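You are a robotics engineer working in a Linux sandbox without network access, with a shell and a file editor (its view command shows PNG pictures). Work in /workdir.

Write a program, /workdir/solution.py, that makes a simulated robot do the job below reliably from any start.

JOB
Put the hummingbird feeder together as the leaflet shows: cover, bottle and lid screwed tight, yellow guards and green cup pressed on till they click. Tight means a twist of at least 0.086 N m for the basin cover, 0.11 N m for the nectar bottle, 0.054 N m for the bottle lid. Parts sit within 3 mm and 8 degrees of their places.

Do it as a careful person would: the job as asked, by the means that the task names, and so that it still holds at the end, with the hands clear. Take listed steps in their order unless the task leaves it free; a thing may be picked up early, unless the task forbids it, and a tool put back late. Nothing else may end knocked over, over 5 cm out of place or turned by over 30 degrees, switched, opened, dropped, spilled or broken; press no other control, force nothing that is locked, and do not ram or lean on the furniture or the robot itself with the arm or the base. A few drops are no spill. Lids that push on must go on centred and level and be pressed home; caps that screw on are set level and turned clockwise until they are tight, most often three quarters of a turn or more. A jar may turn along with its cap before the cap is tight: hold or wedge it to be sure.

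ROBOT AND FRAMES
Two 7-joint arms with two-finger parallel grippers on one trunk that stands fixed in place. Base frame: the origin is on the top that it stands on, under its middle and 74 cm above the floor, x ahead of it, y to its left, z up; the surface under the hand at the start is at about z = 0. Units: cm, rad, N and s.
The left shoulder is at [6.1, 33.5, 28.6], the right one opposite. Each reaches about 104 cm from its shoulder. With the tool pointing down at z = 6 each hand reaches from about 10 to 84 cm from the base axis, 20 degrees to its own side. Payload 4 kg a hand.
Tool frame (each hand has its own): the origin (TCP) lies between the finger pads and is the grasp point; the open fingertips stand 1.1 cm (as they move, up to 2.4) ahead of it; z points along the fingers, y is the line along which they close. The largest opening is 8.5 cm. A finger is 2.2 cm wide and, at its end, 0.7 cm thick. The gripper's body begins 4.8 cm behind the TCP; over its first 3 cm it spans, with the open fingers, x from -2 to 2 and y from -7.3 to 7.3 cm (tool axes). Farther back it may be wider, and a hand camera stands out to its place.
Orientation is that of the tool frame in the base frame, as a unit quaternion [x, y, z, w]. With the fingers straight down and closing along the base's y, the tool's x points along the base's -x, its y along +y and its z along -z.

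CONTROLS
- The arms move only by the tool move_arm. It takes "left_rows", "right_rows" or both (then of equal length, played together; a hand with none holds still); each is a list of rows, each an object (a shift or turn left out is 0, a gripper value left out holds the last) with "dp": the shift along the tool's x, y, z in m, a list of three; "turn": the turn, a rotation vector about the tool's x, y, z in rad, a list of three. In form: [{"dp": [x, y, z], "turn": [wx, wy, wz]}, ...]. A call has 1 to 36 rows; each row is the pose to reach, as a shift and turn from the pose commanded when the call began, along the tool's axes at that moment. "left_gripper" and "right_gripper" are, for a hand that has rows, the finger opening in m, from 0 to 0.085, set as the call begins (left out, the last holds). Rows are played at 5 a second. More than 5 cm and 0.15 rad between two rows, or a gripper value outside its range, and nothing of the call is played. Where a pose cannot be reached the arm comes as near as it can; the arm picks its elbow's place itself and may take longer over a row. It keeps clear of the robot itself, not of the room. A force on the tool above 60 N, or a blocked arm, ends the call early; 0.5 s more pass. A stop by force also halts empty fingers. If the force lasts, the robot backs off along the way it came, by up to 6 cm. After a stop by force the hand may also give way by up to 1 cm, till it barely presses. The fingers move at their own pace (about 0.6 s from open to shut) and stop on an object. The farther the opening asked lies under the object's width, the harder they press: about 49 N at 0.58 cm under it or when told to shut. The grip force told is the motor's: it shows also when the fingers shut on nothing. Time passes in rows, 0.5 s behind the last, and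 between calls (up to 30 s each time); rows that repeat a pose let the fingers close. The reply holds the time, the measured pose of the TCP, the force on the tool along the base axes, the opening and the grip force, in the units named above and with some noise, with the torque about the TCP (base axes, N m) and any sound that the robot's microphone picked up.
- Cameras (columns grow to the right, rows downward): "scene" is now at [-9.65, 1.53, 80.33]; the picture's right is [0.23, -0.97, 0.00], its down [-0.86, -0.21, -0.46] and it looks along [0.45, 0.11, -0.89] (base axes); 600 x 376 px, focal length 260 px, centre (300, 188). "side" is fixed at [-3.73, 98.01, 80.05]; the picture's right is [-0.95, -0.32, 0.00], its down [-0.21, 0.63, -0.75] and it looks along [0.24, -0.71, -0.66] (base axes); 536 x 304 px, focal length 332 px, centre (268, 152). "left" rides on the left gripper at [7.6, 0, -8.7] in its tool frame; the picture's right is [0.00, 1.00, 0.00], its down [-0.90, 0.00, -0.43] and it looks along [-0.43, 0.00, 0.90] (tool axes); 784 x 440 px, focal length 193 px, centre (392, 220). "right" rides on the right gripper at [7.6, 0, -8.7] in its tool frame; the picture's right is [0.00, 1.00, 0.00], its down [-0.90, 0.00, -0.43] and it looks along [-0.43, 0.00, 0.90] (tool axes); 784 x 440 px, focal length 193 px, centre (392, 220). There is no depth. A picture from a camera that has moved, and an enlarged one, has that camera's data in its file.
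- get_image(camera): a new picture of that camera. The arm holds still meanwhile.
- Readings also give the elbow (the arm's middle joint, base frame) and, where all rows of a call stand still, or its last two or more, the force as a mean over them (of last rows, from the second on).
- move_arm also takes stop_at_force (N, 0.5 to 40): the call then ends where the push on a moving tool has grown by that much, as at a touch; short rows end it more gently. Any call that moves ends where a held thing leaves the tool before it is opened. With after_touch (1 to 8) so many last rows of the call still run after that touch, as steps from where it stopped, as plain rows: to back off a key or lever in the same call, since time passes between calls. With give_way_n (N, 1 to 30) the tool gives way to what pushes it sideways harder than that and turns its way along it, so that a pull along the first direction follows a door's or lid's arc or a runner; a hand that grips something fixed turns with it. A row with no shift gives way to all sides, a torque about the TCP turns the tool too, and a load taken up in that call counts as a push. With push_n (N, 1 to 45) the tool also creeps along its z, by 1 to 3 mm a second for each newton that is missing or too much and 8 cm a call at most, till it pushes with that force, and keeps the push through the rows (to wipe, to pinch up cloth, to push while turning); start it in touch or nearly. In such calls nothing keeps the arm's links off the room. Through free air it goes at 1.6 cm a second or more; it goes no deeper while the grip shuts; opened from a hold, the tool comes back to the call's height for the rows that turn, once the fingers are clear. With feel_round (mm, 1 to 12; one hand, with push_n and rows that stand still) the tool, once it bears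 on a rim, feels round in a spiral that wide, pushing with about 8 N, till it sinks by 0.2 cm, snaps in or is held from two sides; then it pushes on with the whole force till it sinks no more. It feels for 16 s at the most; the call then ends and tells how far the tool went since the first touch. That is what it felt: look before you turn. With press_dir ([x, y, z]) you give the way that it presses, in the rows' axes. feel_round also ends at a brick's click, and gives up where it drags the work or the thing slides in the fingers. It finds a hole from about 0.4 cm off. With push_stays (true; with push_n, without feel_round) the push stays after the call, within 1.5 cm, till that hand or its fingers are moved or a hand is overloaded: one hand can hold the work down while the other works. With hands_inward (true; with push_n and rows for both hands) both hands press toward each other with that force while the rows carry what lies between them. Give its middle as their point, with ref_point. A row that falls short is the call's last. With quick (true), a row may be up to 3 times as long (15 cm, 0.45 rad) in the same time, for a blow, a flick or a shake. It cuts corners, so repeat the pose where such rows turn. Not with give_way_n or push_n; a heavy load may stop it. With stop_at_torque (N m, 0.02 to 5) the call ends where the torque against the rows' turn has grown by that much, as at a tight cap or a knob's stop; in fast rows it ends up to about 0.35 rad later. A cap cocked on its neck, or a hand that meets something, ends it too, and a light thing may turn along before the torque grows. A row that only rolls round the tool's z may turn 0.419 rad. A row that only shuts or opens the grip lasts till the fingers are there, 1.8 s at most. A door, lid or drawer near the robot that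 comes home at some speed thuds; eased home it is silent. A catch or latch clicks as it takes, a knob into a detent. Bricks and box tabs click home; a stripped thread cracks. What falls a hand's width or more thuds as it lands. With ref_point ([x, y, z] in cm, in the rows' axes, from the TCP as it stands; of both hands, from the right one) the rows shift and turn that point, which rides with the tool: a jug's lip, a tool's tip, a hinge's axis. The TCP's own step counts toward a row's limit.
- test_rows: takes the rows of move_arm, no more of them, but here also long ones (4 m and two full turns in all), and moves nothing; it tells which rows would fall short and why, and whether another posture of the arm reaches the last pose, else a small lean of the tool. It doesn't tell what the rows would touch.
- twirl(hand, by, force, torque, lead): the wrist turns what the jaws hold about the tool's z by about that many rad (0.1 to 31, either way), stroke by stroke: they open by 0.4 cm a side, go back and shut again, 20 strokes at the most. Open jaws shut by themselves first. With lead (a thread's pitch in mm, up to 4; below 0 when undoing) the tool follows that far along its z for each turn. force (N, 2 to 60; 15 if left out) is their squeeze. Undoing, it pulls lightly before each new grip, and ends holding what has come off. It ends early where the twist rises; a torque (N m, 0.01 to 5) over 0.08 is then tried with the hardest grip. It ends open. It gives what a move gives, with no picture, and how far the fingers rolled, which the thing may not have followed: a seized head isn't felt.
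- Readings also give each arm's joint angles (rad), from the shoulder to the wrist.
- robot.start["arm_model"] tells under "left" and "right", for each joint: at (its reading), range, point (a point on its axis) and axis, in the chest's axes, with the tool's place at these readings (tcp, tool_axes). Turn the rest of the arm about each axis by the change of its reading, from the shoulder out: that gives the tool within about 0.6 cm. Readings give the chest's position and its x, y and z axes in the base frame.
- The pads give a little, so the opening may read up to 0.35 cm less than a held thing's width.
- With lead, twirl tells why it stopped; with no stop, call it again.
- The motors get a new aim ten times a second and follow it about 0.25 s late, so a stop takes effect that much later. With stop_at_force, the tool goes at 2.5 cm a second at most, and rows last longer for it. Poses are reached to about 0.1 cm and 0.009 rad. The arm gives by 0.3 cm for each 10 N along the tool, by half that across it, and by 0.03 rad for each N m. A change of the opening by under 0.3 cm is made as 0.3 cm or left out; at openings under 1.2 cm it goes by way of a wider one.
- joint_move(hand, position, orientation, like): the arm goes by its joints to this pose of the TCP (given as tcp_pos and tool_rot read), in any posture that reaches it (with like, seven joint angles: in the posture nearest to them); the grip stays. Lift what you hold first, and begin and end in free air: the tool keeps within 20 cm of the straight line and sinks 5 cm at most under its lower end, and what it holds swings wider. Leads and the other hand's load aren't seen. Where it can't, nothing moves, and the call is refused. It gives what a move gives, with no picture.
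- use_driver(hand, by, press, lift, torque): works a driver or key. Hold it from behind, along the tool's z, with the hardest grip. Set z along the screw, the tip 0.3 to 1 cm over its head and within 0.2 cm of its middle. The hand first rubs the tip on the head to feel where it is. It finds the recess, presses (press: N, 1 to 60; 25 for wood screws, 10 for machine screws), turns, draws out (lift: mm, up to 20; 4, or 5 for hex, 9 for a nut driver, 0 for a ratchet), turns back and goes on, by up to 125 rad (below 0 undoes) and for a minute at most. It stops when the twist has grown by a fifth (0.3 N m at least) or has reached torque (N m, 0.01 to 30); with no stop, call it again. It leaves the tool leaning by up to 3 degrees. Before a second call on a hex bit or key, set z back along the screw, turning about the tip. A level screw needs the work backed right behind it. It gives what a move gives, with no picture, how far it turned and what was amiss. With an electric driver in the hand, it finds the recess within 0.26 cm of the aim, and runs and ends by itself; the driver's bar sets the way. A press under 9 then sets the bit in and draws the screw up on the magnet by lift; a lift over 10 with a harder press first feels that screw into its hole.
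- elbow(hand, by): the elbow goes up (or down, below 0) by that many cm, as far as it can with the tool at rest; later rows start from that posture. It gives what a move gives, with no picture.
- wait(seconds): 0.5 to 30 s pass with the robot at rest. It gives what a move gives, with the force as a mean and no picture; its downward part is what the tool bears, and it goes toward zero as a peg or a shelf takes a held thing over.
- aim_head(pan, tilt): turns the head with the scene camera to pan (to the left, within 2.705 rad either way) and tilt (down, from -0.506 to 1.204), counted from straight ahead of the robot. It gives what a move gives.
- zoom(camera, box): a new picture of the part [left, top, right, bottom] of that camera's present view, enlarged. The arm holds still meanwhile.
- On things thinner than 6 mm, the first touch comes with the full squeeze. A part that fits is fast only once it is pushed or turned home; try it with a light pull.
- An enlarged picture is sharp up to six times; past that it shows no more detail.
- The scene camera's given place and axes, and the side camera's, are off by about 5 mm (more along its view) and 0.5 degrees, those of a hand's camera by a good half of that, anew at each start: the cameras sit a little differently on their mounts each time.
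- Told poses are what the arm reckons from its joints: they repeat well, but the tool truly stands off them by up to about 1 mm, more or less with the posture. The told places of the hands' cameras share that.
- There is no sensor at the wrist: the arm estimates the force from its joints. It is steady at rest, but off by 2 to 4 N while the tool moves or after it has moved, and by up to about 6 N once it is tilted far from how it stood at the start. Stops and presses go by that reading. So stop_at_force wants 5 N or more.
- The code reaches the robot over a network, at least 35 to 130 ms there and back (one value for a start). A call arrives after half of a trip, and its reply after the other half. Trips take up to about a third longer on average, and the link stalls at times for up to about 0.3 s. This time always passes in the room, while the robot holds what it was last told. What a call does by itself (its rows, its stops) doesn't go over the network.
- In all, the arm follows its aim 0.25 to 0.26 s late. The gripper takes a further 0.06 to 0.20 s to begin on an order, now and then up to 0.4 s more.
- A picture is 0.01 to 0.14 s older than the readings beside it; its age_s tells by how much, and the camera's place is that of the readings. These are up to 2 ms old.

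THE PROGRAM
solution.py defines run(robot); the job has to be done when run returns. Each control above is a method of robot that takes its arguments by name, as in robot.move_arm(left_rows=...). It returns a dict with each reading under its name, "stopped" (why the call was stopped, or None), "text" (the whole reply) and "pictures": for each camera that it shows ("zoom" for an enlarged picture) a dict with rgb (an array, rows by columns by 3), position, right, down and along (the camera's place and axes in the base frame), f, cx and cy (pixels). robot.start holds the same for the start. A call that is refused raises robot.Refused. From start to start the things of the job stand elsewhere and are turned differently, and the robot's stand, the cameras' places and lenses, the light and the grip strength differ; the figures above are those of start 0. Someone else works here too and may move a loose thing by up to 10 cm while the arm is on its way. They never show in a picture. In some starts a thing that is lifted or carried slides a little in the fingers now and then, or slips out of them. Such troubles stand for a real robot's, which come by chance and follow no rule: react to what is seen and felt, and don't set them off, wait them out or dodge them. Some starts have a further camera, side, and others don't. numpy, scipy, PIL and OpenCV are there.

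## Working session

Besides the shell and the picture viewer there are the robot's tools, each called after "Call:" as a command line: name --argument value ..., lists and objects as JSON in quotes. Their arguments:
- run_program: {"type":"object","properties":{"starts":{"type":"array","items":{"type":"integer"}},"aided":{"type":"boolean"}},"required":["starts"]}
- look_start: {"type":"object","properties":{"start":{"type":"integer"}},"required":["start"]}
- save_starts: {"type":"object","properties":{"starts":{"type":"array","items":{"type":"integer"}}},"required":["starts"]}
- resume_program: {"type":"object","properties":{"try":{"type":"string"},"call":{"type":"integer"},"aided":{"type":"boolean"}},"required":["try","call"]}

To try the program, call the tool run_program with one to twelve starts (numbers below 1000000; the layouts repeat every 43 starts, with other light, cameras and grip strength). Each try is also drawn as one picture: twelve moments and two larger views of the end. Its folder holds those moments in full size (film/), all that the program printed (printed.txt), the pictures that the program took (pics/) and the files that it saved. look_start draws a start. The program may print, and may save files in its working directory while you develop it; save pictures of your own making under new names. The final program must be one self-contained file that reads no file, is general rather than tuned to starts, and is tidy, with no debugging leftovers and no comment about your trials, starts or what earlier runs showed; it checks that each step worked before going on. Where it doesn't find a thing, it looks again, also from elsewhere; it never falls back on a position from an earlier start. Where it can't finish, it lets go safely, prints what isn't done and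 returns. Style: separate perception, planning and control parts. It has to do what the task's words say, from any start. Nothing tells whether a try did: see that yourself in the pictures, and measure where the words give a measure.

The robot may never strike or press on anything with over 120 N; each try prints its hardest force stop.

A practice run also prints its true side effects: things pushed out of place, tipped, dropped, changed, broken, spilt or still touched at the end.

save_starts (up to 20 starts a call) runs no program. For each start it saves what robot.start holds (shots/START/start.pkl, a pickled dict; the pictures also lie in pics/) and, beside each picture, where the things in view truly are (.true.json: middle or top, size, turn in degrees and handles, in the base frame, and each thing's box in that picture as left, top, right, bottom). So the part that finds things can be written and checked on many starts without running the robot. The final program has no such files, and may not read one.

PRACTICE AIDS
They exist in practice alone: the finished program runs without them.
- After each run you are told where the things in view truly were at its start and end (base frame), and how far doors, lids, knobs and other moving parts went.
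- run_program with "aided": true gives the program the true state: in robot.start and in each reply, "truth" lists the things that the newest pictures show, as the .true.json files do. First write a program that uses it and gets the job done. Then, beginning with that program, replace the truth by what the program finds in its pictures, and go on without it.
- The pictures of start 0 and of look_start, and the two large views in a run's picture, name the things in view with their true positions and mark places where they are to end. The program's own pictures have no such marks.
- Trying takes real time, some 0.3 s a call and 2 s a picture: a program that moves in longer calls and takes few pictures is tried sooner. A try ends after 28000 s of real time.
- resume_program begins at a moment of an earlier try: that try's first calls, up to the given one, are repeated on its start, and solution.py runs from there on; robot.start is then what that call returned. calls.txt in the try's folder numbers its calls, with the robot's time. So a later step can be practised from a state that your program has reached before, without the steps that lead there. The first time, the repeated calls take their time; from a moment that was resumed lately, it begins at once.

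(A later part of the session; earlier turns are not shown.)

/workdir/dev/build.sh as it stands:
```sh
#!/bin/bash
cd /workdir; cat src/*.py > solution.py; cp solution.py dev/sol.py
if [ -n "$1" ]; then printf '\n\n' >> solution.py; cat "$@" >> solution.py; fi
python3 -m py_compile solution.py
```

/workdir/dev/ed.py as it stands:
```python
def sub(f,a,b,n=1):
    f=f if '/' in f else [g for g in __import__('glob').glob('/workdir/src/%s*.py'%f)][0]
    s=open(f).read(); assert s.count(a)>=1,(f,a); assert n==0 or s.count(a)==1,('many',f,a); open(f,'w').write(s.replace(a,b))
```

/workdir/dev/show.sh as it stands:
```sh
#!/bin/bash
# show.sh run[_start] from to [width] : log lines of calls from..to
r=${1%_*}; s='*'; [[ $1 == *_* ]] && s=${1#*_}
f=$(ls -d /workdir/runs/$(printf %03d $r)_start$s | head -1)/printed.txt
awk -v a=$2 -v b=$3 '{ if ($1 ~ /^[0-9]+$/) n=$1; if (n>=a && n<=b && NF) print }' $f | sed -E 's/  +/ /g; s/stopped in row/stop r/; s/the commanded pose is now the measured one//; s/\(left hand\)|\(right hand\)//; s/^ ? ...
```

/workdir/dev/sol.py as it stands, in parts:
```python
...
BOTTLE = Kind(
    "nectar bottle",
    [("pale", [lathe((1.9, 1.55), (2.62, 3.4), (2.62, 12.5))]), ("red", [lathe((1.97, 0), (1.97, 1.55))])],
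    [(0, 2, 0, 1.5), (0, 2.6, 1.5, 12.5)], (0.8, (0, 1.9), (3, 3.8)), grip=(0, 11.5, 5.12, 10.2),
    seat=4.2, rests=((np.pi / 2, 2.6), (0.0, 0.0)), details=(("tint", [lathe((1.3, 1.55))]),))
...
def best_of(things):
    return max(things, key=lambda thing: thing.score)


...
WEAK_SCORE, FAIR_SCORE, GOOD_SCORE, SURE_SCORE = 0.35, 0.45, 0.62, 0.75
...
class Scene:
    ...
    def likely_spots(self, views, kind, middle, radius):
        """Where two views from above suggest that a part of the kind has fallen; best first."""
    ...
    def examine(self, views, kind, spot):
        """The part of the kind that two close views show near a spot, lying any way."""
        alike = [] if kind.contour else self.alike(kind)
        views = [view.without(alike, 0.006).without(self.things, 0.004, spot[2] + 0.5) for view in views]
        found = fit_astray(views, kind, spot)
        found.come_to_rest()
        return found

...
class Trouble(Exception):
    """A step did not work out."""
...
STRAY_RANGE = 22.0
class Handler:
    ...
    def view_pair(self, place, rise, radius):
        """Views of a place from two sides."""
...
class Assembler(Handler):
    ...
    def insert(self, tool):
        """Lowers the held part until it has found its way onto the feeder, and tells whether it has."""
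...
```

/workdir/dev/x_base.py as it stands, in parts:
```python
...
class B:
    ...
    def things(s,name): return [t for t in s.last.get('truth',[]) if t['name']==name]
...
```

```bash
cd /workdir && cat src/30_vision.py
```

```text
# ======================================================================================
# Perception: finding parts and fitting their outlines in single pictures
# ======================================================================================

def excess(a, b):
    return (a - b) / (a + b + 16)


# For each tone: how it follows from red, green and blue, and the step that counts as an edge.
TONES = {
    "red": (lambda r, g, b: excess(r, g), 0.14),
    "yellow": (lambda r, g, b: (np.minimum(r, g) - b) / (np.maximum(r, b) + 30), 0.13),
    "green": (lambda r, g, b: np.tanh(5 * excess(g, np.maximum(r, b)).clip(-0.08)), 0.2),
    "wood": (lambda r, g, b: excess(r, b), 0.08),
    "white": (lambda r, g, b: np.log(np.minimum(g, b) + 30), 0.12),
    "dark": (lambda r, g, b: -np.log(r + 30), 0.2),
    "pale": (lambda r, g, b: np.log(b + 30), 0.03),
    "tint": (lambda r, g, b: excess(g + b, 2 * r), 0.012),
    "gleam": (lambda r, g, b: np.log(r + 30), 0.06),
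    "shade": (lambda r, g, b: np.log(r + 30), 0.04),
}
# Outlines that only the light draws: their lack proves nothing. A shade may fall either way.
LIGHT_TONES = ("gleam", "shade")


class View:
    """A picture with its camera, and with the regions in which something is known to be in the way."""

    def __init__(self, picture):
        self.rgb = cv2.GaussianBlur(np.float32(picture["rgb"]), (0, 0), 0.6)
        self.place = np.array(picture["position"], float)
        self.axes = np.column_stack([picture["right"], picture["down"], picture["along"]])
        self.focal = picture["f"]
        self.centre = np.array([picture["cx"], picture["cy"]]) - 0.5
        self.clear = np.ones(self.rgb.shape[:2], np.uint8)
        self.tones = {}

    def moved(self, pose):
        self.place, self.axes = pose[:3, :3] @ self.place + pose[:3, 3], pose[:3, :3] @ self.axes
        return self

    def without(self, things, margin=0.0, above=-np.inf):
        """The same view with some more things in the way, as far as their pieces reach above a level."""
        other = copy(self)
        other.clear, other.tones = self.clear.copy(), dict(self.tones)
        for thing in things:
            hulls = [hull for hull in thing.kind.hulls if apply(thing.pose, hull)[:, 2].max() > above]
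            other.hide(hulls, thing.pose, margin)
        return other

    def depth(self, points):
        return (points - self.place) @ self.axes[:, 2]

    def project(self, points):
        local = (points - self.place) @ self.axes
        return self.centre + self.focal * local[..., :2] / np.maximum(local[..., 2:], 1e-3)

    def pixel_size(self, point):
        return max(self.depth(point), 1.0) / self.focal

    def sample(self, tone, pixels):
        if tone not in self.tones:
            self.tones[tone] = TONES[tone][0](*cv2.split(self.rgb))
        return self.read(self.tones[tone], pixels, cv2.INTER_LINEAR, cv2.BORDER_REPLICATE)

    def shows(self, pixels):
        return self.read(self.clear, pixels, cv2.INTER_NEAREST, cv2.BORDER_CONSTANT) > 0

    @staticmethod
    def read(image, pixels, interpolation, border):
        grid = np.float32(np.clip(pixels, -100, 1e4)).reshape(len(pixels), -1, 2)
        if not grid.size:
            return np.zeros(pixels.shape[:-1])
        return cv2.remap(image, grid, None, interpolation, borderMode=border).reshape(pixels.shape[:-1])

    def paint(self, mask, pieces, pose):
        """Fills the silhouettes of convex pieces into a mask and returns their corners in turn."""
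        rims = []
        for piece in pieces:
            points = apply(pose, piece)
            points = points[self.depth(points) > 0.5]
            if len(points) > 2:
                pixels = np.float32(self.project(points))
                order = cv2.convexHull(pixels, returnPoints=False)[:, 0]
                corners = pixels[order]
                if np.abs(corners).max() > 2 * max(mask.shape):
                    frame = np.float32([(-1, -1), (1, -1), (1, 1), (-1, 1)]) * max(mask.shape)
                    corners = cv2.intersectConvexConvex(corners, frame)[1]
                if corners is not None:
                    cv2.fillConvexPoly(mask, np.int32(np.round(corners * 8)), 1, shift=3)
                rims.append(points[order])
        return rims

    def hide(self, pieces, pose=np.eye(4), margin=0.0):
        """Marks the pieces as being in the way, with a margin in rad around them."""
        mask = np.zeros_like(self.clear)
        self.paint(mask, pieces, pose)
        self.clear[cv2.dilate(mask, np.ones((1 + 2 * int(margin * self.focal),) * 2)) > 0] = 0

    def outline(self, pieces, pose, alike=()):
        """Points in plain view on the joint silhouette of the pieces, their outward normals in the picture,
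        and the number of points on all of it. It has no edge where it meets pieces that look alike."""
        mask = np.zeros_like(self.clear)
        self.paint(mask, alike, pose)
        rims = self.paint(mask, pieces, pose)
        if not rims:
            return np.zeros((0, 3)), np.zeros((0, 2)), 100
        starts, ends = np.vstack(rims), np.vstack([np.roll(rim, -1, 0) for rim in rims])
        sides = self.project(ends) - self.project(starts)
        run = np.append(0, np.cumsum(norm(sides)))
        count = int(np.clip(run[-1], 12, 110 + 8 * len(pieces)))
        side, part = np.divmod(np.interp((np.arange(count) + 0.5) / count * run[-1], run, np.arange(len(run))), 1)
        side = np.minimum(side.astype(int), len(sides) - 1)
        points = starts[side] + part[:, None] * (ends - starts)[side]
        normals = unit(sides[side, ::-1] * [1, -1])
        pixels = self.project(points)
        outer = self.read(mask, pixels + 1.6 * normals, cv2.INTER_NEAREST, cv2.BORDER_CONSTANT) == 0
        seen = outer & self.shows(pixels + 3 * normals) & self.shows(pixels - 3 * normals)
        return points[seen], normals[seen], max(outer.sum(), 1)

    def share_seen(self, thing):
        points, _, size = self.outline(thing.kind.pieces, thing.pose)
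        return len(points) / size

    def steps(self, tone, pixels, normals, gap):
        """How sharply the tone falls along the normals, in units of the step that counts as an edge.
        Pale glass is lighter than its ground, or darker and tinted."""
        def fall(name):
            return (self.sample(name, pixels - gap * normals) - self.sample(name, pixels + gap * normals)) / TONES[name][1]

        if tone == "pale":
            return np.maximum(fall(tone), 1.2 * fall("tint") - 0.5 * fall(tone))
        if tone == "red on red":
            return np.maximum(fall("red"), 0.4 * np.abs(fall("shade")))
        return np.abs(fall(tone)) if tone == "shade" else fall(tone)

    def edges(self, tone, points, normals, reach):
        """The offset in pixels to the best edge within reach of each point, and its strength."""
        offsets = np.linspace(-reach, reach, 25)
        spacing = offsets[1] - offsets[0]
        pixels = self.project(points)[:, None] + offsets[:, None] * normals[:, None]
        steps = self.steps(tone, pixels, normals[:, None], max(1.4, spacing)) * self.shows(pixels)
        best = np.argmax(steps * (1 - 0.6 * (offsets / reach) ** 2), axis=1)
        strength = steps[np.arange(len(best)), best]
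        near = np.abs(offsets - offsets[best, None]) <= max(2.5, 1.5 * spacing)
        weights = np.maximum(steps - 0.5 * strength[:, None], 1e-6) * near
        return weights @ offsets / weights.sum(axis=1), strength


@dataclass
class Fit:
    """A fitted pose; for each layer, its tone, the number of points on its outline, the share
    of them in view, the share of those on an edge and how exactly they lie on it."""
    pose: np.ndarray
    tones: list
    sizes: np.ndarray
    seen: np.ndarray
    support: np.ndarray
    exactness: np.ndarray

    @property
    def likeness(self):
        """A stricter score, for telling apart the ways in which a part may lie."""
        weights = np.sqrt(self.sizes) * self.seen * [tone not in LIGHT_TONES for tone in self.tones]
        return float(weights @ self.exactness / max(weights.sum(), 8))

    def score(self, enough):
        """How well the picture bears the fit out, if that share of the first outline is enough to see."""
        shown = np.minimum(1, self.seen / enough)
        weights = np.minimum(self.sizes, 100) * shown + 1e-6
        telling = [tone not in LIGHT_TONES for tone in self.tones]
        return float(shown[0] * max(np.average(self.support, weights=weights * chosen) for chosen in (telling, 1)))


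def screens(view, layers, pose, pieces, tone):
    """The other pieces in front of which a layer shows no edge: those of its tone, glass that hides it,
    and all of them if it is a dark mark on an end that is turned away."""
    eye, level = apply(inverse(pose), view.place)[0], pieces[0][0, 2]
    away = tone == "dark" and unit(eye - level * UP)[2] * (1 if level else -1) < 0.25
    return [piece for other, others in layers if others is not pieces for piece in others
            if away or other == tone != "dark" or (other, tone) == ("pale", "red") and eye[2] > piece[:, 2].min()]


def fit_outline(views, layers, pose, frame, spread, reach):
    """Moves a model until its outlines lie on the edges in one or more pictures.

    spread: how far it is expected to be off, along and about the frame's axes; 0 holds it fast.
    reach: how far from the outline an edge is sought at first.
    """
    free = np.flatnonzero(spread)
    prior = np.diag(1 / np.asarray(spread, float)[free] ** 2)
    outlines = [(view, view.pixel_size(frame[:3, 3]), *layer) for view in views for layer in layers]
    fine = max(0.13, *[2.5 * pixel for _, pixel, _, _ in outlines])
    nudges = [frame @ shift(*d[:3]) @ turn(*d[3:]) @ inverse(frame) for d in 1e-3 * np.eye(6)[free]]
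    change, result = np.zeros(6), pose
    for span in [*np.geomspace(max(reach, fine), fine, 4), fine]:
        slopes, misses, weights = [], [], []
        sizes, seen, support, exactness = np.zeros((4, len(outlines)))
        for i, (view, pixel, tone, pieces) in enumerate(outlines):
            points, normals, sizes[i] = view.outline(pieces, result, screens(view, layers, result, pieces, tone))
            if not len(points):
                continue
            offsets, strength = view.edges(tone, points, normals, span / pixel)
            off = np.where(strength > 1, np.abs(offsets) * pixel / fine, np.inf)
            seen[i], support[i], exactness[i] = len(points) / sizes[i], np.mean(off < 0.65), np.mean(np.exp(-8 * off ** 2))
            moves = [view.project(apply(nudge, points)) - view.project(points) for nudge in nudges]
            slopes.append(1e3 * pixel * np.einsum("kni,ni->nk", moves, normals))
            misses.append(offsets * pixel)
            weights.append(np.clip(strength - 0.5, 0, 1.5) * 12 / max(sizes[i], 40))
        if not slopes:
            break
        slopes, misses, weights = np.vstack(slopes), np.hstack(misses), np.hstack(weights)
        step = np.zeros(len(free))
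        for scale in span * np.array([1.0, 0.5, 0.3, 0.25]):
            trust = weights / (1 + ((misses - slopes @ step) / scale) ** 2) ** 2 / (0.3 * span) ** 2
            step = np.linalg.solve(slopes.T * trust @ slopes + prior, slopes.T * trust @ misses - prior @ change[free])
        change[free] += step
        result = frame @ shift(*change[:3]) @ turn(*change[3:]) @ inverse(frame) @ pose
    return Fit(result, [tone for _, _, tone, _ in outlines], sizes, seen, support, exactness)


def outline_match(view, layers, pose, gap):
    """A quick, tolerant measure of how well the outlines lie on edges."""
    total = 0.0
    for tone, pieces in layers:
        points, normals, _ = view.outline(pieces, pose)
        if len(points):
            steps = view.steps(tone, view.project(points), normals, max(1.5, gap / view.pixel_size(points[0])))
            total += np.tanh(steps / 3).sum() / max(len(points), 10)
    return total


def blob_response(view, kind, height, middle, radius):
    """A grid on the level at that height, and how strongly each of its points shows the kind's blob."""
    _, inner, outer = kind.blob
    tone = kind.colour
    cell = float(np.clip(outer[0] / 10, 0.2, 0.4))
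    level = level_grid(np.arange(-radius - outer[1], radius + outer[1], cell), np.append(middle[:2], height))
    pixels = view.project(level)
    shown = np.float32(view.shows(pixels) & (view.depth(level) > 1))
    values = np.float32(view.sample(tone, pixels)) * shown
    span = np.arange(-np.ceil(outer[1] / cell), np.ceil(outer[1] / cell) + 1) * cell
    distance = np.hypot(*np.meshgrid(span, span))
    means, valid = [], norm(level[..., :2] - middle[:2]) <= radius
    for low, high in (inner, outer):
        kernel = np.float32((distance >= low) & (distance <= high))
        share = cv2.filter2D(shown, -1, kernel / kernel.sum())
        means.append(cv2.filter2D(values, -1, kernel / kernel.sum()) / np.maximum(share, 0.05))
        valid &= share > 0.2
    return level, np.float32((means[0] - means[1]) * valid / TONES[tone][1])


def glass_response(view, middle, radius):
    """A grid on the table, and how strongly the sides and the far rim of a bottle show that stands at each point."""
    level = level_grid(np.arange(-radius, radius, 0.4), middle * (1, 1, 0))
    angles = azimuth(level - view.place)[..., None] + np.r_[[-1] * 4, -0.8:0.8:6j, [1] * 4] * np.pi / 2
    outward = np.stack([np.cos(angles), np.sin(angles), 0 * angles], -1)
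    points = level[..., None, :] + BOTTLE.radius * outward + np.r_[4:11.5:4j, [BOTTLE.height] * 6, 4:11.5:4j][:, None] * UP
    pixels = view.project(points)
    steps = view.steps("pale", pixels, view.project(points + outward) - pixels, 0.25) * view.shows(pixels)
    return level, np.float32(1.5 * np.tanh(steps / 2).mean(axis=-1))


def peaks(grid, response):
    """The points of a grid at which a response is strong and stronger than round about, best first."""
    chosen = (response > 0.7) & (response >= cv2.dilate(response, np.ones((9, 9))))
    return grid[chosen][np.argsort(-response[chosen])]


def spot_raised_blobs(views, kind, middle, radius, heights):
    """Likely places of a kind's blob at any of the heights, on which all views agree; best first."""
    grids, responses = [], []
    for height in heights:
        levels, each = zip(*[blob_response(view, kind, height, middle, radius) for view in views])
        grids.append(levels[0])
        responses.append(0.8 * np.min(each, axis=0) + 0.2 * np.max(each, axis=0))
    best = np.argmax(responses, axis=0)
    return peaks(np.take_along_axis(np.array(grids), best[None, ..., None], 0)[0], np.max(responses, axis=0))


def best_of(things):
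    return max(things, key=lambda thing: thing.score)


def fit_resting(view, kind, pose, reach, rise=0.0):
    """Fits a part that rests on a level surface; its score tells how well the picture bears it out."""
    turns = 0.3 if kind.period or tilt_of(pose) > 0.3 else 0.0
    frame = shift(*Thing(kind, pose).middle)
    fit = fit_outline([view], kind.layers, pose, frame, (5, 5, rise, 0, 0, turns), reach)
    return Thing(kind, fit.pose, fit.score(0.5))


def fit_held(view, kind, tool, grasp, opening, slide=0.06):
    """Fits a part between the fingers; grasp is the tool's pose in the part's frame, as far as known,
    and slide is how far the part may be off along the fingers."""
    layers, pose = [*kind.layers, *kind.details], tool @ inverse(grasp)
    if kind is SEAL:
        squeeze = inverse(pose) @ tool @ np.diag([1, opening / (2 * kind.radius), 1, 1]) @ inverse(tool) @ pose
        layers = [(tone, [apply(squeeze, piece) for piece in pieces]) for tone, pieces in layers]
    size = max(kind.radius, kind.height / 2)
    spread = (0.3, 0.04, slide, 0.003 * size, 0.008 * size, 0.02 * bool(kind.period))
    fit = fit_outline([view], layers, pose, tool @ shift(z=tip_reach(opening) - 0.6), spread, 0.5 + slide / 2)
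    return Thing(kind, fit.pose, fit.score(0.25))


def fit_pads(view, tool, opening):
    """How far the fingers show off the tool's pose, in the tool frame; None if they don't show clearly."""
    pose = tool
    for reach in (0.8, 0.3):
        fit = fit_outline([view], [("dark", pad_linings(opening))], pose, tool, (0.5, 0.5, 0.5, 0, 0, 0), reach)
        pose = fit.pose
    return (inverse(tool) @ pose)[:3, 3] if fit.support[0] > 0.8 else None


def fit_any_turn(view, kind, spot, tilt, height, yaw=0.0):
    """Fits a resting part that has its blob near the spot and may be turned any way from the yaw."""
    lying = tilt > 0.3
    if kind.period and not lying:
        pose = standing(spot, yaw, height)
        spot = fit_outline([view], kind.layers[:1], pose, pose, (5, 5, 0, 0, 0, 0), 0.8).pose[:3, 3]
    turns = np.arange(0, 2 * np.pi, 0.2) if lying else np.arange(0, kind.period + 0.01, 0.07) - kind.period / 2
    poses = [standing(spot, yaw + by, height) @ shift(x=-kind.blob[0] * np.sin(tilt)) @ turn(y=tilt) for by in turns]
    layers = kind.layers if lying else [*kind.layers[1:], *kind.marks] or kind.layers
    matches = [outline_match(view, layers, pose, 0.5 if lying else 0.15) for pose in poses]
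    poses = [poses[i] for i in np.argsort(matches)[-3 if lying else -1:]]
    if kind is BLOCK:
        return best_of(fit_resting(view, kind, poses[0] @ turn(z=by), 0.8) for by in (0, np.pi / 2))
    return best_of(fit_resting(view, kind, pose, 0.8 if lying or not kind.period else 0.35) for pose in poses)


def detect(view, kind, middle, radius, allowed, yaw=0.0):
    """Parts of a kind that may rest within a circle, at spots that are allowed, best first."""
    found = []
    for tilt, height in kind.rests:
        level = height + kind.blob[0] * np.cos(tilt)
        responses = [blob_response(view, kind, level, middle, radius)]
        if kind is BOTTLE:
            responses += [blob_response(view, kind, level + 1.5, middle, radius) if tilt else glass_response(view, middle, radius)]
        for spots in [peaks(*response) for response in responses]:
            found += [fit_any_turn(view, kind, spot, tilt, height, yaw) for spot in spots[allowed(spots)][:2 * kind.count + 2]]
    return sorted(found, key=lambda thing: -thing.score)


def attitudes(kind):
    """Rotations that point a kind's axis all ways in which it may come to lie, the closer the larger it is."""
    step = float(np.clip(1 / max(kind.radius, kind.height / 2), 0.14, 0.52))
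    most = 0.6 if kind.radius > 6 else np.pi / 2 if kind.two_sided else np.pi
    return [turn(z=yaw) @ turn(y=tilt) for tilt in np.linspace(0, most, 1 + round(most / step))
            for yaw in np.linspace(0, 2 * np.pi, max(1, round(2 * np.pi * np.sin(tilt) / step)), endpoint=False)]


def fit_astray(views, kind, spot):
    """Fits a part that has its blob near the spot and may lie any way, in views from different sides."""
    def best_matches(poses, gap, count):
        matches = [sum(outline_match(view, kind.looks(pose, False), pose, gap) for view in views) for pose in poses]
        return [poses[i] for i in np.argsort(matches)[::-1][:count]]

    def fit(pose, reach):
        spread = (1, 1, 1, 0.5, 0.5, 0.3 * bool(kind.period))
        return fit_outline(views, kind.looks(pose), pose, pose @ shift(z=kind.blob[0]), spread, reach)

    size = min(kind.radius / 2, 1.2)
    poses = [shift(*spot) @ attitude @ shift(z=-kind.blob[0]) for attitude in attitudes(kind)]
    if kind.height > 3:
        # The blob of a tall part tells its height poorly, so it is also tried right on the table.
        poses += [shift(z=-apply(pose, kind.surface)[:, 2].min()) @ pose for pose in poses]
    fits = sorted((fit(pose, size) for pose in best_matches(poses, size / 2, 46 if kind.radius < 1 else 12)),
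                  key=lambda found: -found.likeness)[:3]
    turns = [turn(z=by) for by in np.arange(0, kind.period + 0.01, 0.07)]
    found = max((fit(best_matches([first.pose @ by for by in turns], 0.15, 1)[0], 0.3) for first in fits),
                key=lambda found: found.likeness)
    return Thing(kind, found.pose, found.likeness)


def lies_as_thought(view, thing):
    """Whether a close view shows a thing where it is thought to be, and with the same end up."""
    fit = fit_outline([view], thing.kind.looks(thing.pose), thing.pose, thing.pose, (1, 1, 0, 0, 0, 0), 0.5)
    return norm(fit.pose[:3, 3] - thing.place) < 0.5 and fit.likeness > (0.3 if thing.examined else 0.72)


def weigh(views, guess):
    """The guess as refitted in the view that bears it out best, scored by how much all views speak for it."""
    fits = [best_of(fit_resting(view, guess.kind, guess.pose, reach) for reach in (0.8, 2.0))
            for view in views if view.share_seen(guess) > 0.5]
    best = best_of(fits) if fits else guess
    return Thing(guess.kind, best.pose, sum(max(thing.score - 0.55, -0.25) for thing in fits))


def leaflet_match(view, places, yaw):
    """How much the view shows a light rectangle with red print on it, if the leaflet stands at those places."""
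    steps, margin = np.linspace(0.06, 0.94, 7), 0.035
    corner, sides = LEAFLET_FACE[0], [LEAFLET_FACE[1] - LEAFLET_FACE[0], LEAFLET_RISE]

    def pixels(spots, at):
        return view.project(at[:, None] + apply(turn(z=yaw), corner + np.array(spots) @ sides))

    inside, outside = (pixels([spot for t in steps for spot in ((t, d), (t, 1 - d), (d, t), (1 - d, t))], places)
                       for d in (margin, -margin))
    fall = np.tanh(4 * (view.sample("white", inside) - view.sample("white", outside)))
    match = (fall * view.shows(inside) * view.shows(outside)).mean(axis=1)
    likely = np.flatnonzero(match > 0.1)
    if len(likely):
        red = view.sample("red", pixels([(u, v) for u in steps for v in steps], places[likely]))
        printed = np.mean(red > np.median(red, axis=1, keepdims=True) + 0.1, axis=1)
        match[likely] *= np.clip(printed / 0.06, 0.3, 1)
    normal = np.cross(*sides) @ turn(z=yaw)[:3, :3].T
    return match * ((places - view.place) @ normal > 0)


def find_leaflet(views, reach):
    """The pose of the leaflet that all views together bear out best, or None."""
    places = level_grid(np.arange(-reach, reach, 1.5), 0).reshape(-1, 3)
    places = places[(norm(places) < reach) & (places[:, 0] > -reach / 4)]
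    yaws = np.arange(0, 2 * np.pi, np.pi / 36)
    matches = np.array([sum(leaflet_match(view, places, yaw) for view in views) for yaw in yaws])
    if matches.max() < 0.6:
        return None
    row, column = np.unravel_index(np.argmax(matches), matches.shape)
    pose = standing(places[column], yaws[row])
    fits = [fit_outline([view], [("white", [LEAFLET_FACE])], pose, pose, (1, 1, 0, 0, 0, 0.05), 1.5) for view in views]
    return max(fits, key=lambda fit: fit.score(1)).pose


def edge_field(view, level):
    """The colour edges on a grid of points, as complex numbers whose angle is twice that of their normal."""
    pixels = view.project(level)
    tones = [cv2.GaussianBlur(gain * view.sample(tone, pixels), (0, 0), 1) for tone, gain in (("white", 1), ("wood", 5))]
    field = sum((along_x + 1j * along_y) ** 2 for along_y, along_x in map(np.gradient, tones))
    shown = cv2.erode(np.uint8(view.shows(pixels) & (view.depth(level) > 1)), np.ones((5, 5)))
    return field / (np.abs(field) + 0.02 ** 2) * shown


def find_table(views, leaflet):
    """The pose of the table under the robot and the leaflet, with edges along its rim and none inside; or None."""
    half = int(norm(TABLE_HALVES)) + 2
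    level = level_grid(np.arange(-2.0 * half, 2 * half + 1), 0)
    field = sum(edge_field(view, level) for view in views)
    offsets = level[half:-half, half:-half]
    carried = np.vstack([np.zeros(3), apply(leaflet, LEAFLET_FOOT[:2])])
    best, pose = 0.4 * 4 * TABLE_HALVES.sum(), None
    for yaw in yaw_of(leaflet) + np.radians(np.arange(-45, 45, 0.5)):
        axes = turn(z=yaw)[:3, :2]
        beyond = np.abs(offsets @ axes) - TABLE_HALVES
        rim = beyond.max(axis=-1)
        kernel = (np.maximum(1 - np.abs(rim), 0) - (np.abs(rim + 5) < 2) / 8) * np.sign(beyond @ (1, -1))
        match = cv2.filter2D(np.real(field * np.exp(-2j * yaw)), -1, kernel)[half:-half, half:-half]
        match *= np.all(np.abs((carried - offsets[..., None, :]) @ axes) < TABLE_HALVES, axis=(-1, -2))
        if match.max() > best:
            best, pose = match.max(), standing(offsets.reshape(-1, 3)[match.argmax()], yaw)
    return pose
```

```bash
cd /workdir && cat > /tmp/e1.py <<'EOF'
import sys; sys.path.insert(0,"dev")
from ed import sub
sub('55', '''        for spot in scene.likely_spots(views, kind, middle, STRAY_RANGE)[:4]:
            found = scene.examine(self.view_pair(spot, 8 + size, size + 2.5), kind, spot)
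            if found.score > (WEAK_SCORE if kind is BOTTLE else FAIR_SCORE):
                thing.pose, thing.examined = found.pose, True
                scene.things.append(scene.refuted.pop())
                return
        raise Trouble(f"the {kind.name} is not where it was")
''', '''        finds = []
        for spot in scene.likely_spots(views, kind, middle, STRAY_RANGE)[:4]:
            finds.append(scene.examine(self.view_pair(spot, 8 + size, size + 2.5), kind, spot))
            if finds[-1].score > FAIR_SCORE:
                break
        # Small parts are more easily mistaken, so they need more proof.
        if not finds or best_of(finds).score < (FAIR_SCORE if kind.radius < 2 else WEAK_SCORE):
            raise Trouble(f"the {kind.name} is not where it was")
        thing.pose, thing.examined = best_of(finds).pose, True
        scene.things.append(scene.refuted.pop())
''')
EOF
python3 /tmp/e1.py && dev/build.sh dev/log.py && dev/show.sh 74_15 30 100 150 | head -90; head -5 runs/074_start15/calls.txt; cat dev/log.py | head -80
```

```text
30 < update 
 ring [38.54 30.72] z0.00 y43 t0.0 s1.75 TRUE [38.5,30.8] y-91.0 t0 z[0.0,1.0] missing [] 
30 < next_move Move(right c0.0 lean0 goal None) 
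30 > close_on ring [38.54 30.72] z0.00 y43 t0.0 s1.75 TRUE [38.5,30.8] y-91.0 t0 z[0.0,1.0] P([-7.26 -4.19 2.59] y-60)
31 . r 1r [36.17,22.7,8.7] F [-0.4,-0.3,-0.6] Tz 0.14 w 1.58 g 0.1 
32 . r 10r {saf: 12} [36.14,22.67,4.15] F [0.0,-0.3,0.0] Tz 0.22 w 1.58 g 0.1 
33 . r 4r {saf: 10} [36.07,22.73,2.53] F [-0.2,0.3,0.6] Tz 0.17 w 1.58 g 0.0 
34 . r 6r {gripper: 0.0} [36.08,22.73,2.54] F [-0.2,0.3,0.8] Tz 0.16 w 0.65 g 42.4 
35 . r 6r [36.15,22.68,8.67] F [0.1,-0.5,-1.0] Tz 0.14 w 0.65 g 42.4 
35 > line_up
36 . r J [31.28,13.9,15.68] F [0.3,1.1,0.4] Tz 0.08 w 0.65 g 43.2 
37 . r J [14.65,8.77,7.49] F [-0.4,-0.2,0.1] Tz 0.11 w 0.65 g 42.8 
37 > sight_feeder
38 < track_feeder True basin [19.33 18.52] z0.00 y0 t0.0 s1.35 TRUE [19.2,18.8] y-51.0 t0 z[0.0,3.4] best 0.88 
38 < fit_held ring [12.71 16.91] z4.97 y74 t0.1 s0.71 TRUE [12.6,16.9] y-61.0 t1 z[4.9,6.1] in tool [ 0.21 -8.36 2.54] was [ 0.08 -8.37 2.52] rot [-0.
38 < fit_held ring [12.72 16.91] z4.89 y74 t0.5 s0.65 TRUE [12.6,16.9] y-61.0 t1 z[4.9,6.1] in tool [ 0.22 -8.36 2.62] was [ 0.08 -8.37 2.52] rot [-0.
38 < line_up P([21.29 10.39 2.54] y15) 
38 > insert P([21.29 10.39 2.54] y15)
39 . r 3r [21.28,10.36,7.36] F [-0.1,-0.8,-0.4] Tz 0.17 w 0.65 g 43.0 
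40 . r 2r [21.28,10.41,6.44] F [-0.3,-0.5,-0.5] Tz -0.01 w 0.65 g 42.4 
41 . r 12r {saf: 6} [21.28,10.53,4.31] F [0.2,2.1,3.7] Tz 0.2 w 0.68 g 43.0 
42 . r 4r {push_n: 9} [21.33,10.55,3.79] F [-0.4,1.1,5.8] Tz 0.09 w 0.72 g 43.6 
43 . r 3r {push_n: 3} [21.31,10.45,3.83] F [-0.5,0.9,2.2] Tz 0.1 w 0.72 g 43.6 
44 . r 2r {gripper: 0.0155} [21.31,10.48,3.72] F [0.1,-0.4,-0.1] Tz 0.06 w 1.58 g 0.1 
45 . r 4r [21.32,10.43,8.27] F [-0.5,-0.1,-0.3] Tz 0.05 w 1.58 g 0.0 
45 > inspect ring [19.35 18.6 ] z1.60 y75 t0.0 s1.75 TRUE [19.3,18.5] y-60.0 t10 z[0.6,5.7]
46 < track_feeder True basin [19.33 18.6 ] z0.00 y0 t0.0 s1.35 TRUE [19.2,18.8] y-51.0 t0 z[0.0,3.4] best 0.50 
46 < fit_seated ring [19.29 18.53] z1.60 y-24 t0.0 s0.22 TRUE [19.3,18.5] y-60.0 t10 z[0.6,5.7] 
46 > track_down ring [19.29 18.53] z1.60 y-24 t0.0 s1.75 TRUE [19.3,18.5] y-60.0 t10 z[0.6,5.7]
46 > find_feeder
47 . r J [14.05,15.66,13.49] F [-0.2,0.2,1.2] Tz 0.14 w 1.58 g 0.1 
48 < track_feeder False basin [19.33 18.6 ] z0.00 y0 t0.0 s1.35 TRUE [19.2,18.8] y-51.0 t0 z[0.0,3.4] best 0.34 
49 . r J [14.12,15.6,28.46] F [0.1,-0.3,-0.1] Tz 0.13 w 1.58 g 0.0 
50 < track_feeder True basin [19.25 18.69] z0.00 y0 t0.0 s1.35 TRUE [19.2,18.8] y-51.0 t0 z[0.0,3.4] best 0.52 
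51 . r J [6.91,13.56,21.98] F [0.6,-0.2,0.7] Tz 0.14 w 1.58 g 0.0 
53 . r J [31.74,13.53,21.96] F [0.2,0.3,0.9] Tz 0.2 w 1.58 g 0.0 
54 < likely_spots [[19.5,18.7,3.1]] 
55 . r J [13.03,9.27,19.78] F [1.4,0.6,-0.4] Tz 0.14 w 1.58 g 0.1 
57 . r J [30.93,19.55,19.79] F [-0.9,1.0,0.4] Tz 0.25 w 1.58 g 0.1 
58 < examine ring [19.43 18.4 ] z2.64 y164 t9.5 s0.51 TRUE [19.3,18.5] y-60.0 t10 z[0.6,5.7] (1.8s cpu)
58 < track_down None ring [19.43 18.4 ] z2.64 y164 t9.5 s1.75 TRUE [19.3,18.5] y-60.0 t10 z[0.6,5.7] (2.9s cpu)
58 !! TROUBLE inspect the perch ring doesnt sit in its place
58 > empty_hand
58 > mount perch ring
58 > fetch ring [19.43 18.4 ] z2.64 y164 t9.5 s1.75 TRUE [19.3,18.5] y-60.0 t10 z[0.6,5.7]
58 < next_move Move(right c1.8 lean0 goal None) 
59 . r J [27.65,19.46,11.71] F [-0.2,-0.1,1.3] Tz 0.18 w 1.58 g 0.2 
59 > confirm ring [19.43 18.4 ] z2.64 y164 t9.5 s1.75 TRUE [19.3,18.5] y-60.0 t10 z[0.6,5.7]
60 < lies_as_thought True 
60 < next_move Move(right c1.6 lean0 goal None) 
60 > close_on ring [19.43 18.4 ] z2.64 y164 t9.5 s1.75 TRUE [19.3,18.5] y-60.0 t10 z[0.6,5.7] P([-7.26 -4.19 2.89] y-60)
61 . r 1r [27.65,19.47,11.72] F [-0.1,-0.2,0.7] Tz 0.15 w 1.58 g 0.1 
62 . r 9r {saf: 12} [27.53,19.8,7.32] F [-0.1,0.4,0.7] Tz 0.11 w 1.58 g 0.1 
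63 . r 5r {saf: 10} [27.69,20.02,5.74] F [-0.1,0.6,-0.3] Tz 0.17 w 1.58 g 0.1 
64 . r 6r {gripper: 0.0} [27.66,20.01,5.73] F [-0.1,0.4,-0.5] Tz 0.2 w 0.65 g 42.6 
65 . r 6r [27.66,19.44,11.7] F [-1.0,1.5,-0.5] Tz -0.01 w 0.0 g 35.6 stop r 6 : the held thing left the tool; 
65 !! TROUBLE close_on what the right hand held slipped out of it
65 > empty_hand
66 . r 3r {gripper: 0.0155} [27.66,19.44,11.69] F [-1.0,1.6,-0.5] Tz 0.01 w 1.58 g 0.0 
67 . r 3r [27.67,19.18,14.73] F [0.0,0.6,-0.5] Tz 0.01 w 1.58 g 0.0 
67 > track_down ring [19.41 17.9 ] z8.61 y163 t9.6 s1.75 TRUE [21.3,19.4] y-70.0 t19 z[-0.2,6.7]
67 > find_feeder
68 . r J [22.25,13.47,13.52] F [0.1,0.4,-0.4] Tz 0.11 w 1.58 g 0.0 
69 < track_feeder True basin [19.6 18.74] z0.00 y0 t0.0 s1.35 TRUE [19.4,18.8] y-52.0 t0 z[0.0,3.4] best 0.87 
70 . r J [11.15,7.35,22.04] F [-0.1,0.3,0.2] Tz 0.12 w 1.58 g 0.1 
72 . r J [32.68,19.72,21.93] F [-1.2,0.1,-0.1] Tz 0.26 w 1.58 g 0.1 
73 < likely_spots [[20.0,18.5,2.7]] 
74 . r J [13.56,8.97,19.42] F [0.8,0.1,0.8] Tz 0.09 w 1.58 g 0.1 
76 . r J [31.4,19.28,19.29] F [-1.1,-0.7,0.0] Tz 0.08 w 1.58 g 0.1 
77 < examine ring [21.47 19.31] z2.78 y-114 t18.5 s0.41 TRUE [21.3,19.4] y-70.0 t19 z[-0.2,6.7] (1.9s cpu)
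77 !! TROUBLE track_down the perch ring is not where it was
77 > empty_hand
77 > mount perch ring
77 > search perch ring
78 . r J [32.73,-7.94,76.1] F [-0.1,1.7,0.8] Tz -0.06 w 1.58 g 0.1 
99 < survey None cove[36. 57.]2.1 lid[26. -2.]1.2 bott[ 19. -41.]1.2 moat[ 33. -32.]0.9 bloc[38. -9.]1.1 ring[39. -8.]1.1 flow[27. 6.]1.6 flow[44. 2.]
1 0.1 s zoom
2 0.2 s zoom
3 21.5 s joint_move
4 29.6 s joint_move
5 30.8 s aim_head
# ---- dev logging (not part of the final program) ----
import time as _time, functools as _ft, traceback as _tb
np.set_printoptions(precision=2, suppress=True, linewidth=200)
_L = {'link': None, 'n': 0, 'depth': 0, 'inupd': 0}
def _say(*a):
    l = _L['link']
    print('%4d %6.1f' % (_L['n'], l.readings['t'] if l else 0), ' ' * _L['depth'], *a, flush=True)
def _truth(name, near):
    c = [t for t in _L['link'].readings.get('truth', []) if t['name'] == name]
    if not c: return ''
    t = min(c, key=lambda t: norm(np.array(t['centre'][:2]) - near[:2]))
    return 'TRUE %s y%s t%s z%s' % (t['centre'][:2], t['yaw'], t['tilt'], t['foot_top_z'])
def _th(t): return '%s %s z%.2f y%.0f t%.1f s%.2f %s' % (t.kind.name.split()[-1], t.middle[:2], t.place[2], np.degrees(yaw_of(t.pose)), np.degrees(tilt_of(t.pose)), t.score, _truth(t.kind.name, t.middle))
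def _fmt(v):
    if isinstance(v, Thing): return _th(v)
    if isinstance(v, Kind): return v.name
    if isinstance(v, Move): return 'Move(%s c%.1f lean%.0f goal %s)' % (v.hand, v.cost, np.degrees(lean_of(v.grasp)), None if v.goal is None else v.goal[:3, 3])
    if isinstance(v, np.ndarray) and v.shape == (4, 4): return 'P(%s y%.0f)' % (v[:3, 3], np.degrees(yaw_of(v)))
    if isinstance(v, (list, tuple)) and v and isinstance(v[0], Thing): return '\n        '.join([''] + [_th(t) for t in v])
    if isinstance(v, (View, Arm)) or callable(v): return ''
    if isinstance(v, np.ndarray) and v.ndim == 2: return str(v[:4].round(1).tolist())
    if isinstance(v, float): return '%.2f' % v
    return str(v)
def _wrap(owner, name, pre=True, post=True, extra=None):
    f = getattr(owner, name) if owner else globals()[name]
    @_ft.wraps(f)
    def g(*a, **k):
        args = a[1:] if owner else a
        if pre: _say('>', name, *[_fmt(v) for v in args]); _L['depth'] += 1
        t0 = _time.process_time()
        if name == 'update': _L['inupd'] = 1
        if name.startswith('track'): _L['best'] = 0
        try: r = f(*a, **k)
        except Trouble as e:
            if not getattr(e, 'said', 0): _say('!! TROUBLE', name, e); e.said = 1; _L.setdefault('troubles', []).append('%d %s' % (_L['n'], e))
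            raise
        finally:
            if pre: _L['depth'] -= 1
            if name == 'update': _L['inupd'] = 0
        if name == 'fit_resting': _L['best'] = max(_L.get('best', 0), r.score)
        if post and not (name == 'seek' and (not r or _L['inupd'])): _say('<', name, _fmt(r), extra(a, r) if extra else '', '(%.1fs cpu)' % (_time.process_time() - t0) if _time.process_time() - t0 > 1 else '')
        return r
    setattr(owner, name, g) if owner else globals().__setitem__(name, g)
_call = Link.call
def _lcall(self, control, **k):
    _L['link'] = self; _L['n'] += 1
    try: r = _call(self, control, **k)
    except Trouble as e: _say('REFUSED', e); raise
    for h in HANDS:
        if h + '_rows' in k or (control == 'joint_move' and k['hand'] == h):
            o = {a.replace(h + '_', ''): round(b, 4) for a, b in k.items() if a not in (h + '_rows', 'position', 'orientation', 'like', 'hand')}
            skip = ('t:', 'left_', 'right_', 'chest', 'head', 'left joints allow', 'right joints allow')
            s = ' | '.join(l for l in r['text'].split('\n') if l and not l.startswith(skip))
            _say('  .', h[0], 'J' if control == 'joint_move' else '%dr' % len(k[h + '_rows']), o or '', r[h + '_tcp_pos'], 'F', r[h + '_ft_force'], 'Tz', r[h + '_torque'][2], 'w', r[h + '_grip_width'], 'g', r[h + '_grasp_force'], 'q3,7', r[h + '_joint angles'][2], r[h + '_joint angles'][6], s[:170])
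    return r
Link.call = _lcall
for _n in ('mount', 'fetch', 'set_down', 'empty_hand', 'search', 'visit', 'close_on', 'insert', 'press_home', 'screw_home', 'sight_feeder', 'confirm', 'make_room', 'find_feeder', 'shove', 'level_seal'): _wrap(Assembler, _n, post=False)
_wrap(Assembler, 'track_down', extra=lambda a, r: _th(a[1])); _wrap(Scene, 'likely_spots', pre=False, extra=lambda a, r: ''); _wrap(Scene, 'examine', pre=False); _wrap(Scene, 'fit_seated', pre=False); _wrap(None, 'lies_as_thought', pre=False)
_wrap(Assembler, 'inspect', extra=lambda a, r: _th(a[1]))
_wrap(Assembler, 'line_up')
_wrap(Scene, 'seek', pre=False)
_wrap(Scene, 'update', pre=False, extra=lambda a, r: 'missing %s' % [k.name for k in a[0].missing()])
_wrap(Scene, 'track_feeder', pre=False, extra=lambda a, r: _th((a[0].fitted(COVER) or a[0].mounted)[0]) + ' best %.2f' % _L['best'])
_wrap(Scene, 'track_top', pre=False, extra=lambda a, r: _th(a[0].mounted[-1]) + ' best %.2f' % _L['best'])
_wrap(None, 'fit_resting', pre=False, post=False)
_wrap(Scene, 'track_ring', pre=False, extra=lambda a, r: _th(a[0].fitted(RING)[0]) + ' best %.2f' % _L['best'])
_wrap(Planner, 'next_move', pre=False); _wrap(Planner, 'clear_basin', pre=False)
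_wrap(None, 'fit_held', pre=False, extra=lambda a, r: 'in tool %s was %s rot %s' % ((inverse(a[2]) @ r.pose)[:3, 3], inverse(a[3])[:3, 3], np.degrees(rotation_vector(inverse(a[2]) @ r.pose @ a[3]))))
_wrap(None, 'fit_pads', pre=False); _wrap(None, 'find_leaflet', pre=False); _wrap(None, 'find_table', pre=False); _wrap(Scene, 'survey', pre=False, extra=lambda a, r: ' '.join('%s%s%.1f' % (t.kind.name.split()[-1][:4], t.middle[:2].round(), t.score) for t in a[0].things if t not in a[0].mounted) + ' missing %s' % [k.name for k in a[0].missing()])
import pickle as _pk
_L['zooms'] = 0; _L['views'] = 0
_zoom = Eyes.zoom
def _lzoom(self, *a): _L['zooms'] += 1; return _zoom(self, *a)
Eyes.zoom = _lzoom
_view_of = Eyes.view_of
def _lview(self, camera, picture):
    v = _view_of(self, camera, picture); sc = self.scene; A = _L['asm']
    if not _L['link']: return v
    d = dict(n=_L['n'], camera=camera, last_zoom=_L['zooms'], shape=v.clear.shape, place=v.place, axes=v.axes, focal=v.focal, centre=v.centre,
             clear=cv2.imencode('.png', v.clear)[1], rgb=cv2.imencode('.png', np.uint8(np.clip(picture['rgb'], 0, 255)))[1], things=[(t.kind.name, t.pose.copy(), t.score) for t in sc.things], mounted=[sc.things.index(t) for t in sc.mounted if t in sc.things],
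```

```bash
cd /workdir && mkdir -p dev/bak/src_075 && cp src/*.py dev/bak/src_075/ && dev/build.sh dev/log.py && tail -30 dev/log.py | cut -c1-260; df -h /workdir | tail -1
```

```text
_wrap(Planner, 'next_move', pre=False); _wrap(Planner, 'clear_basin', pre=False)
_wrap(None, 'fit_held', pre=False, extra=lambda a, r: 'in tool %s was %s rot %s' % ((inverse(a[2]) @ r.pose)[:3, 3], inverse(a[3])[:3, 3], np.degrees(rotation_vector(inverse(a[2]) @ r.pose @ a[3]))))
_wrap(None, 'fit_pads', pre=False); _wrap(None, 'find_leaflet', pre=False); _wrap(None, 'find_table', pre=False); _wrap(Scene, 'survey', pre=False, extra=lambda a, r: ' '.join('%s%s%.1f' % (t.kind.name.split()[-1][:4], t.middle[:2].round(), t.score) for t in a
import pickle as _pk
_L['zooms'] = 0; _L['views'] = 0
_zoom = Eyes.zoom
def _lzoom(self, *a): _L['zooms'] += 1; return _zoom(self, *a)
Eyes.zoom = _lzoom
_view_of = Eyes.view_of
def _lview(self, camera, picture):
    v = _view_of(self, camera, picture); sc = self.scene; A = _L['asm']
    if not _L['link']: return v
    d = dict(n=_L['n'], camera=camera, last_zoom=_L['zooms'], shape=v.clear.shape, place=v.place, axes=v.axes, focal=v.focal, centre=v.centre,
             clear=cv2.imencode('.png', v.clear)[1], rgb=cv2.imencode('.png', np.uint8(np.clip(picture['rgb'], 0, 255)))[1], things=[(t.kind.name, t.pose.copy(), t.score) for t in sc.things], mounted=[sc.things.index(t) for t in sc.mounted if t in sc.things],
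             held=sc.things.index(sc.held) if sc.held else None, leaflet=sc.leaflet, table=sc.table, shoulders=sc.shoulders, grasp=A.grasp, mounts=self.mounts, hand=A.arm.hand,
             arms={h: (a.pose, a.joints, a.opening) for h, a in self.arms.items()}, truth=_L['link'].readings.get('truth'))
    with open('views.pkl', 'ab') as f: _pk.dump(d, f)
    return v
Eyes.view_of = _lview
_init = Assembler.__init__
def _linit(self, link):
    _L['asm'] = self; _init(self, link)
    s = dict(link.readings); s['pictures'] = {c: {**p, 'rgb': p['rgb'].shape} for c, p in s['pictures'].items()}
    _pk.dump(s, open('start_small.pkl', 'wb'))
Assembler.__init__ = _linit
_run = run
def run(robot):
    try: _run(robot)
    except Exception: print(_tb.format_exc()[-1500:])
    print(' ' * 2200); print('END calls', _L['n'], 't', _L['link'].readings['t'], 'mounted', len(_L['asm'].scene.mounted))
/dev/vda        252G   19G   63G  24% /
```

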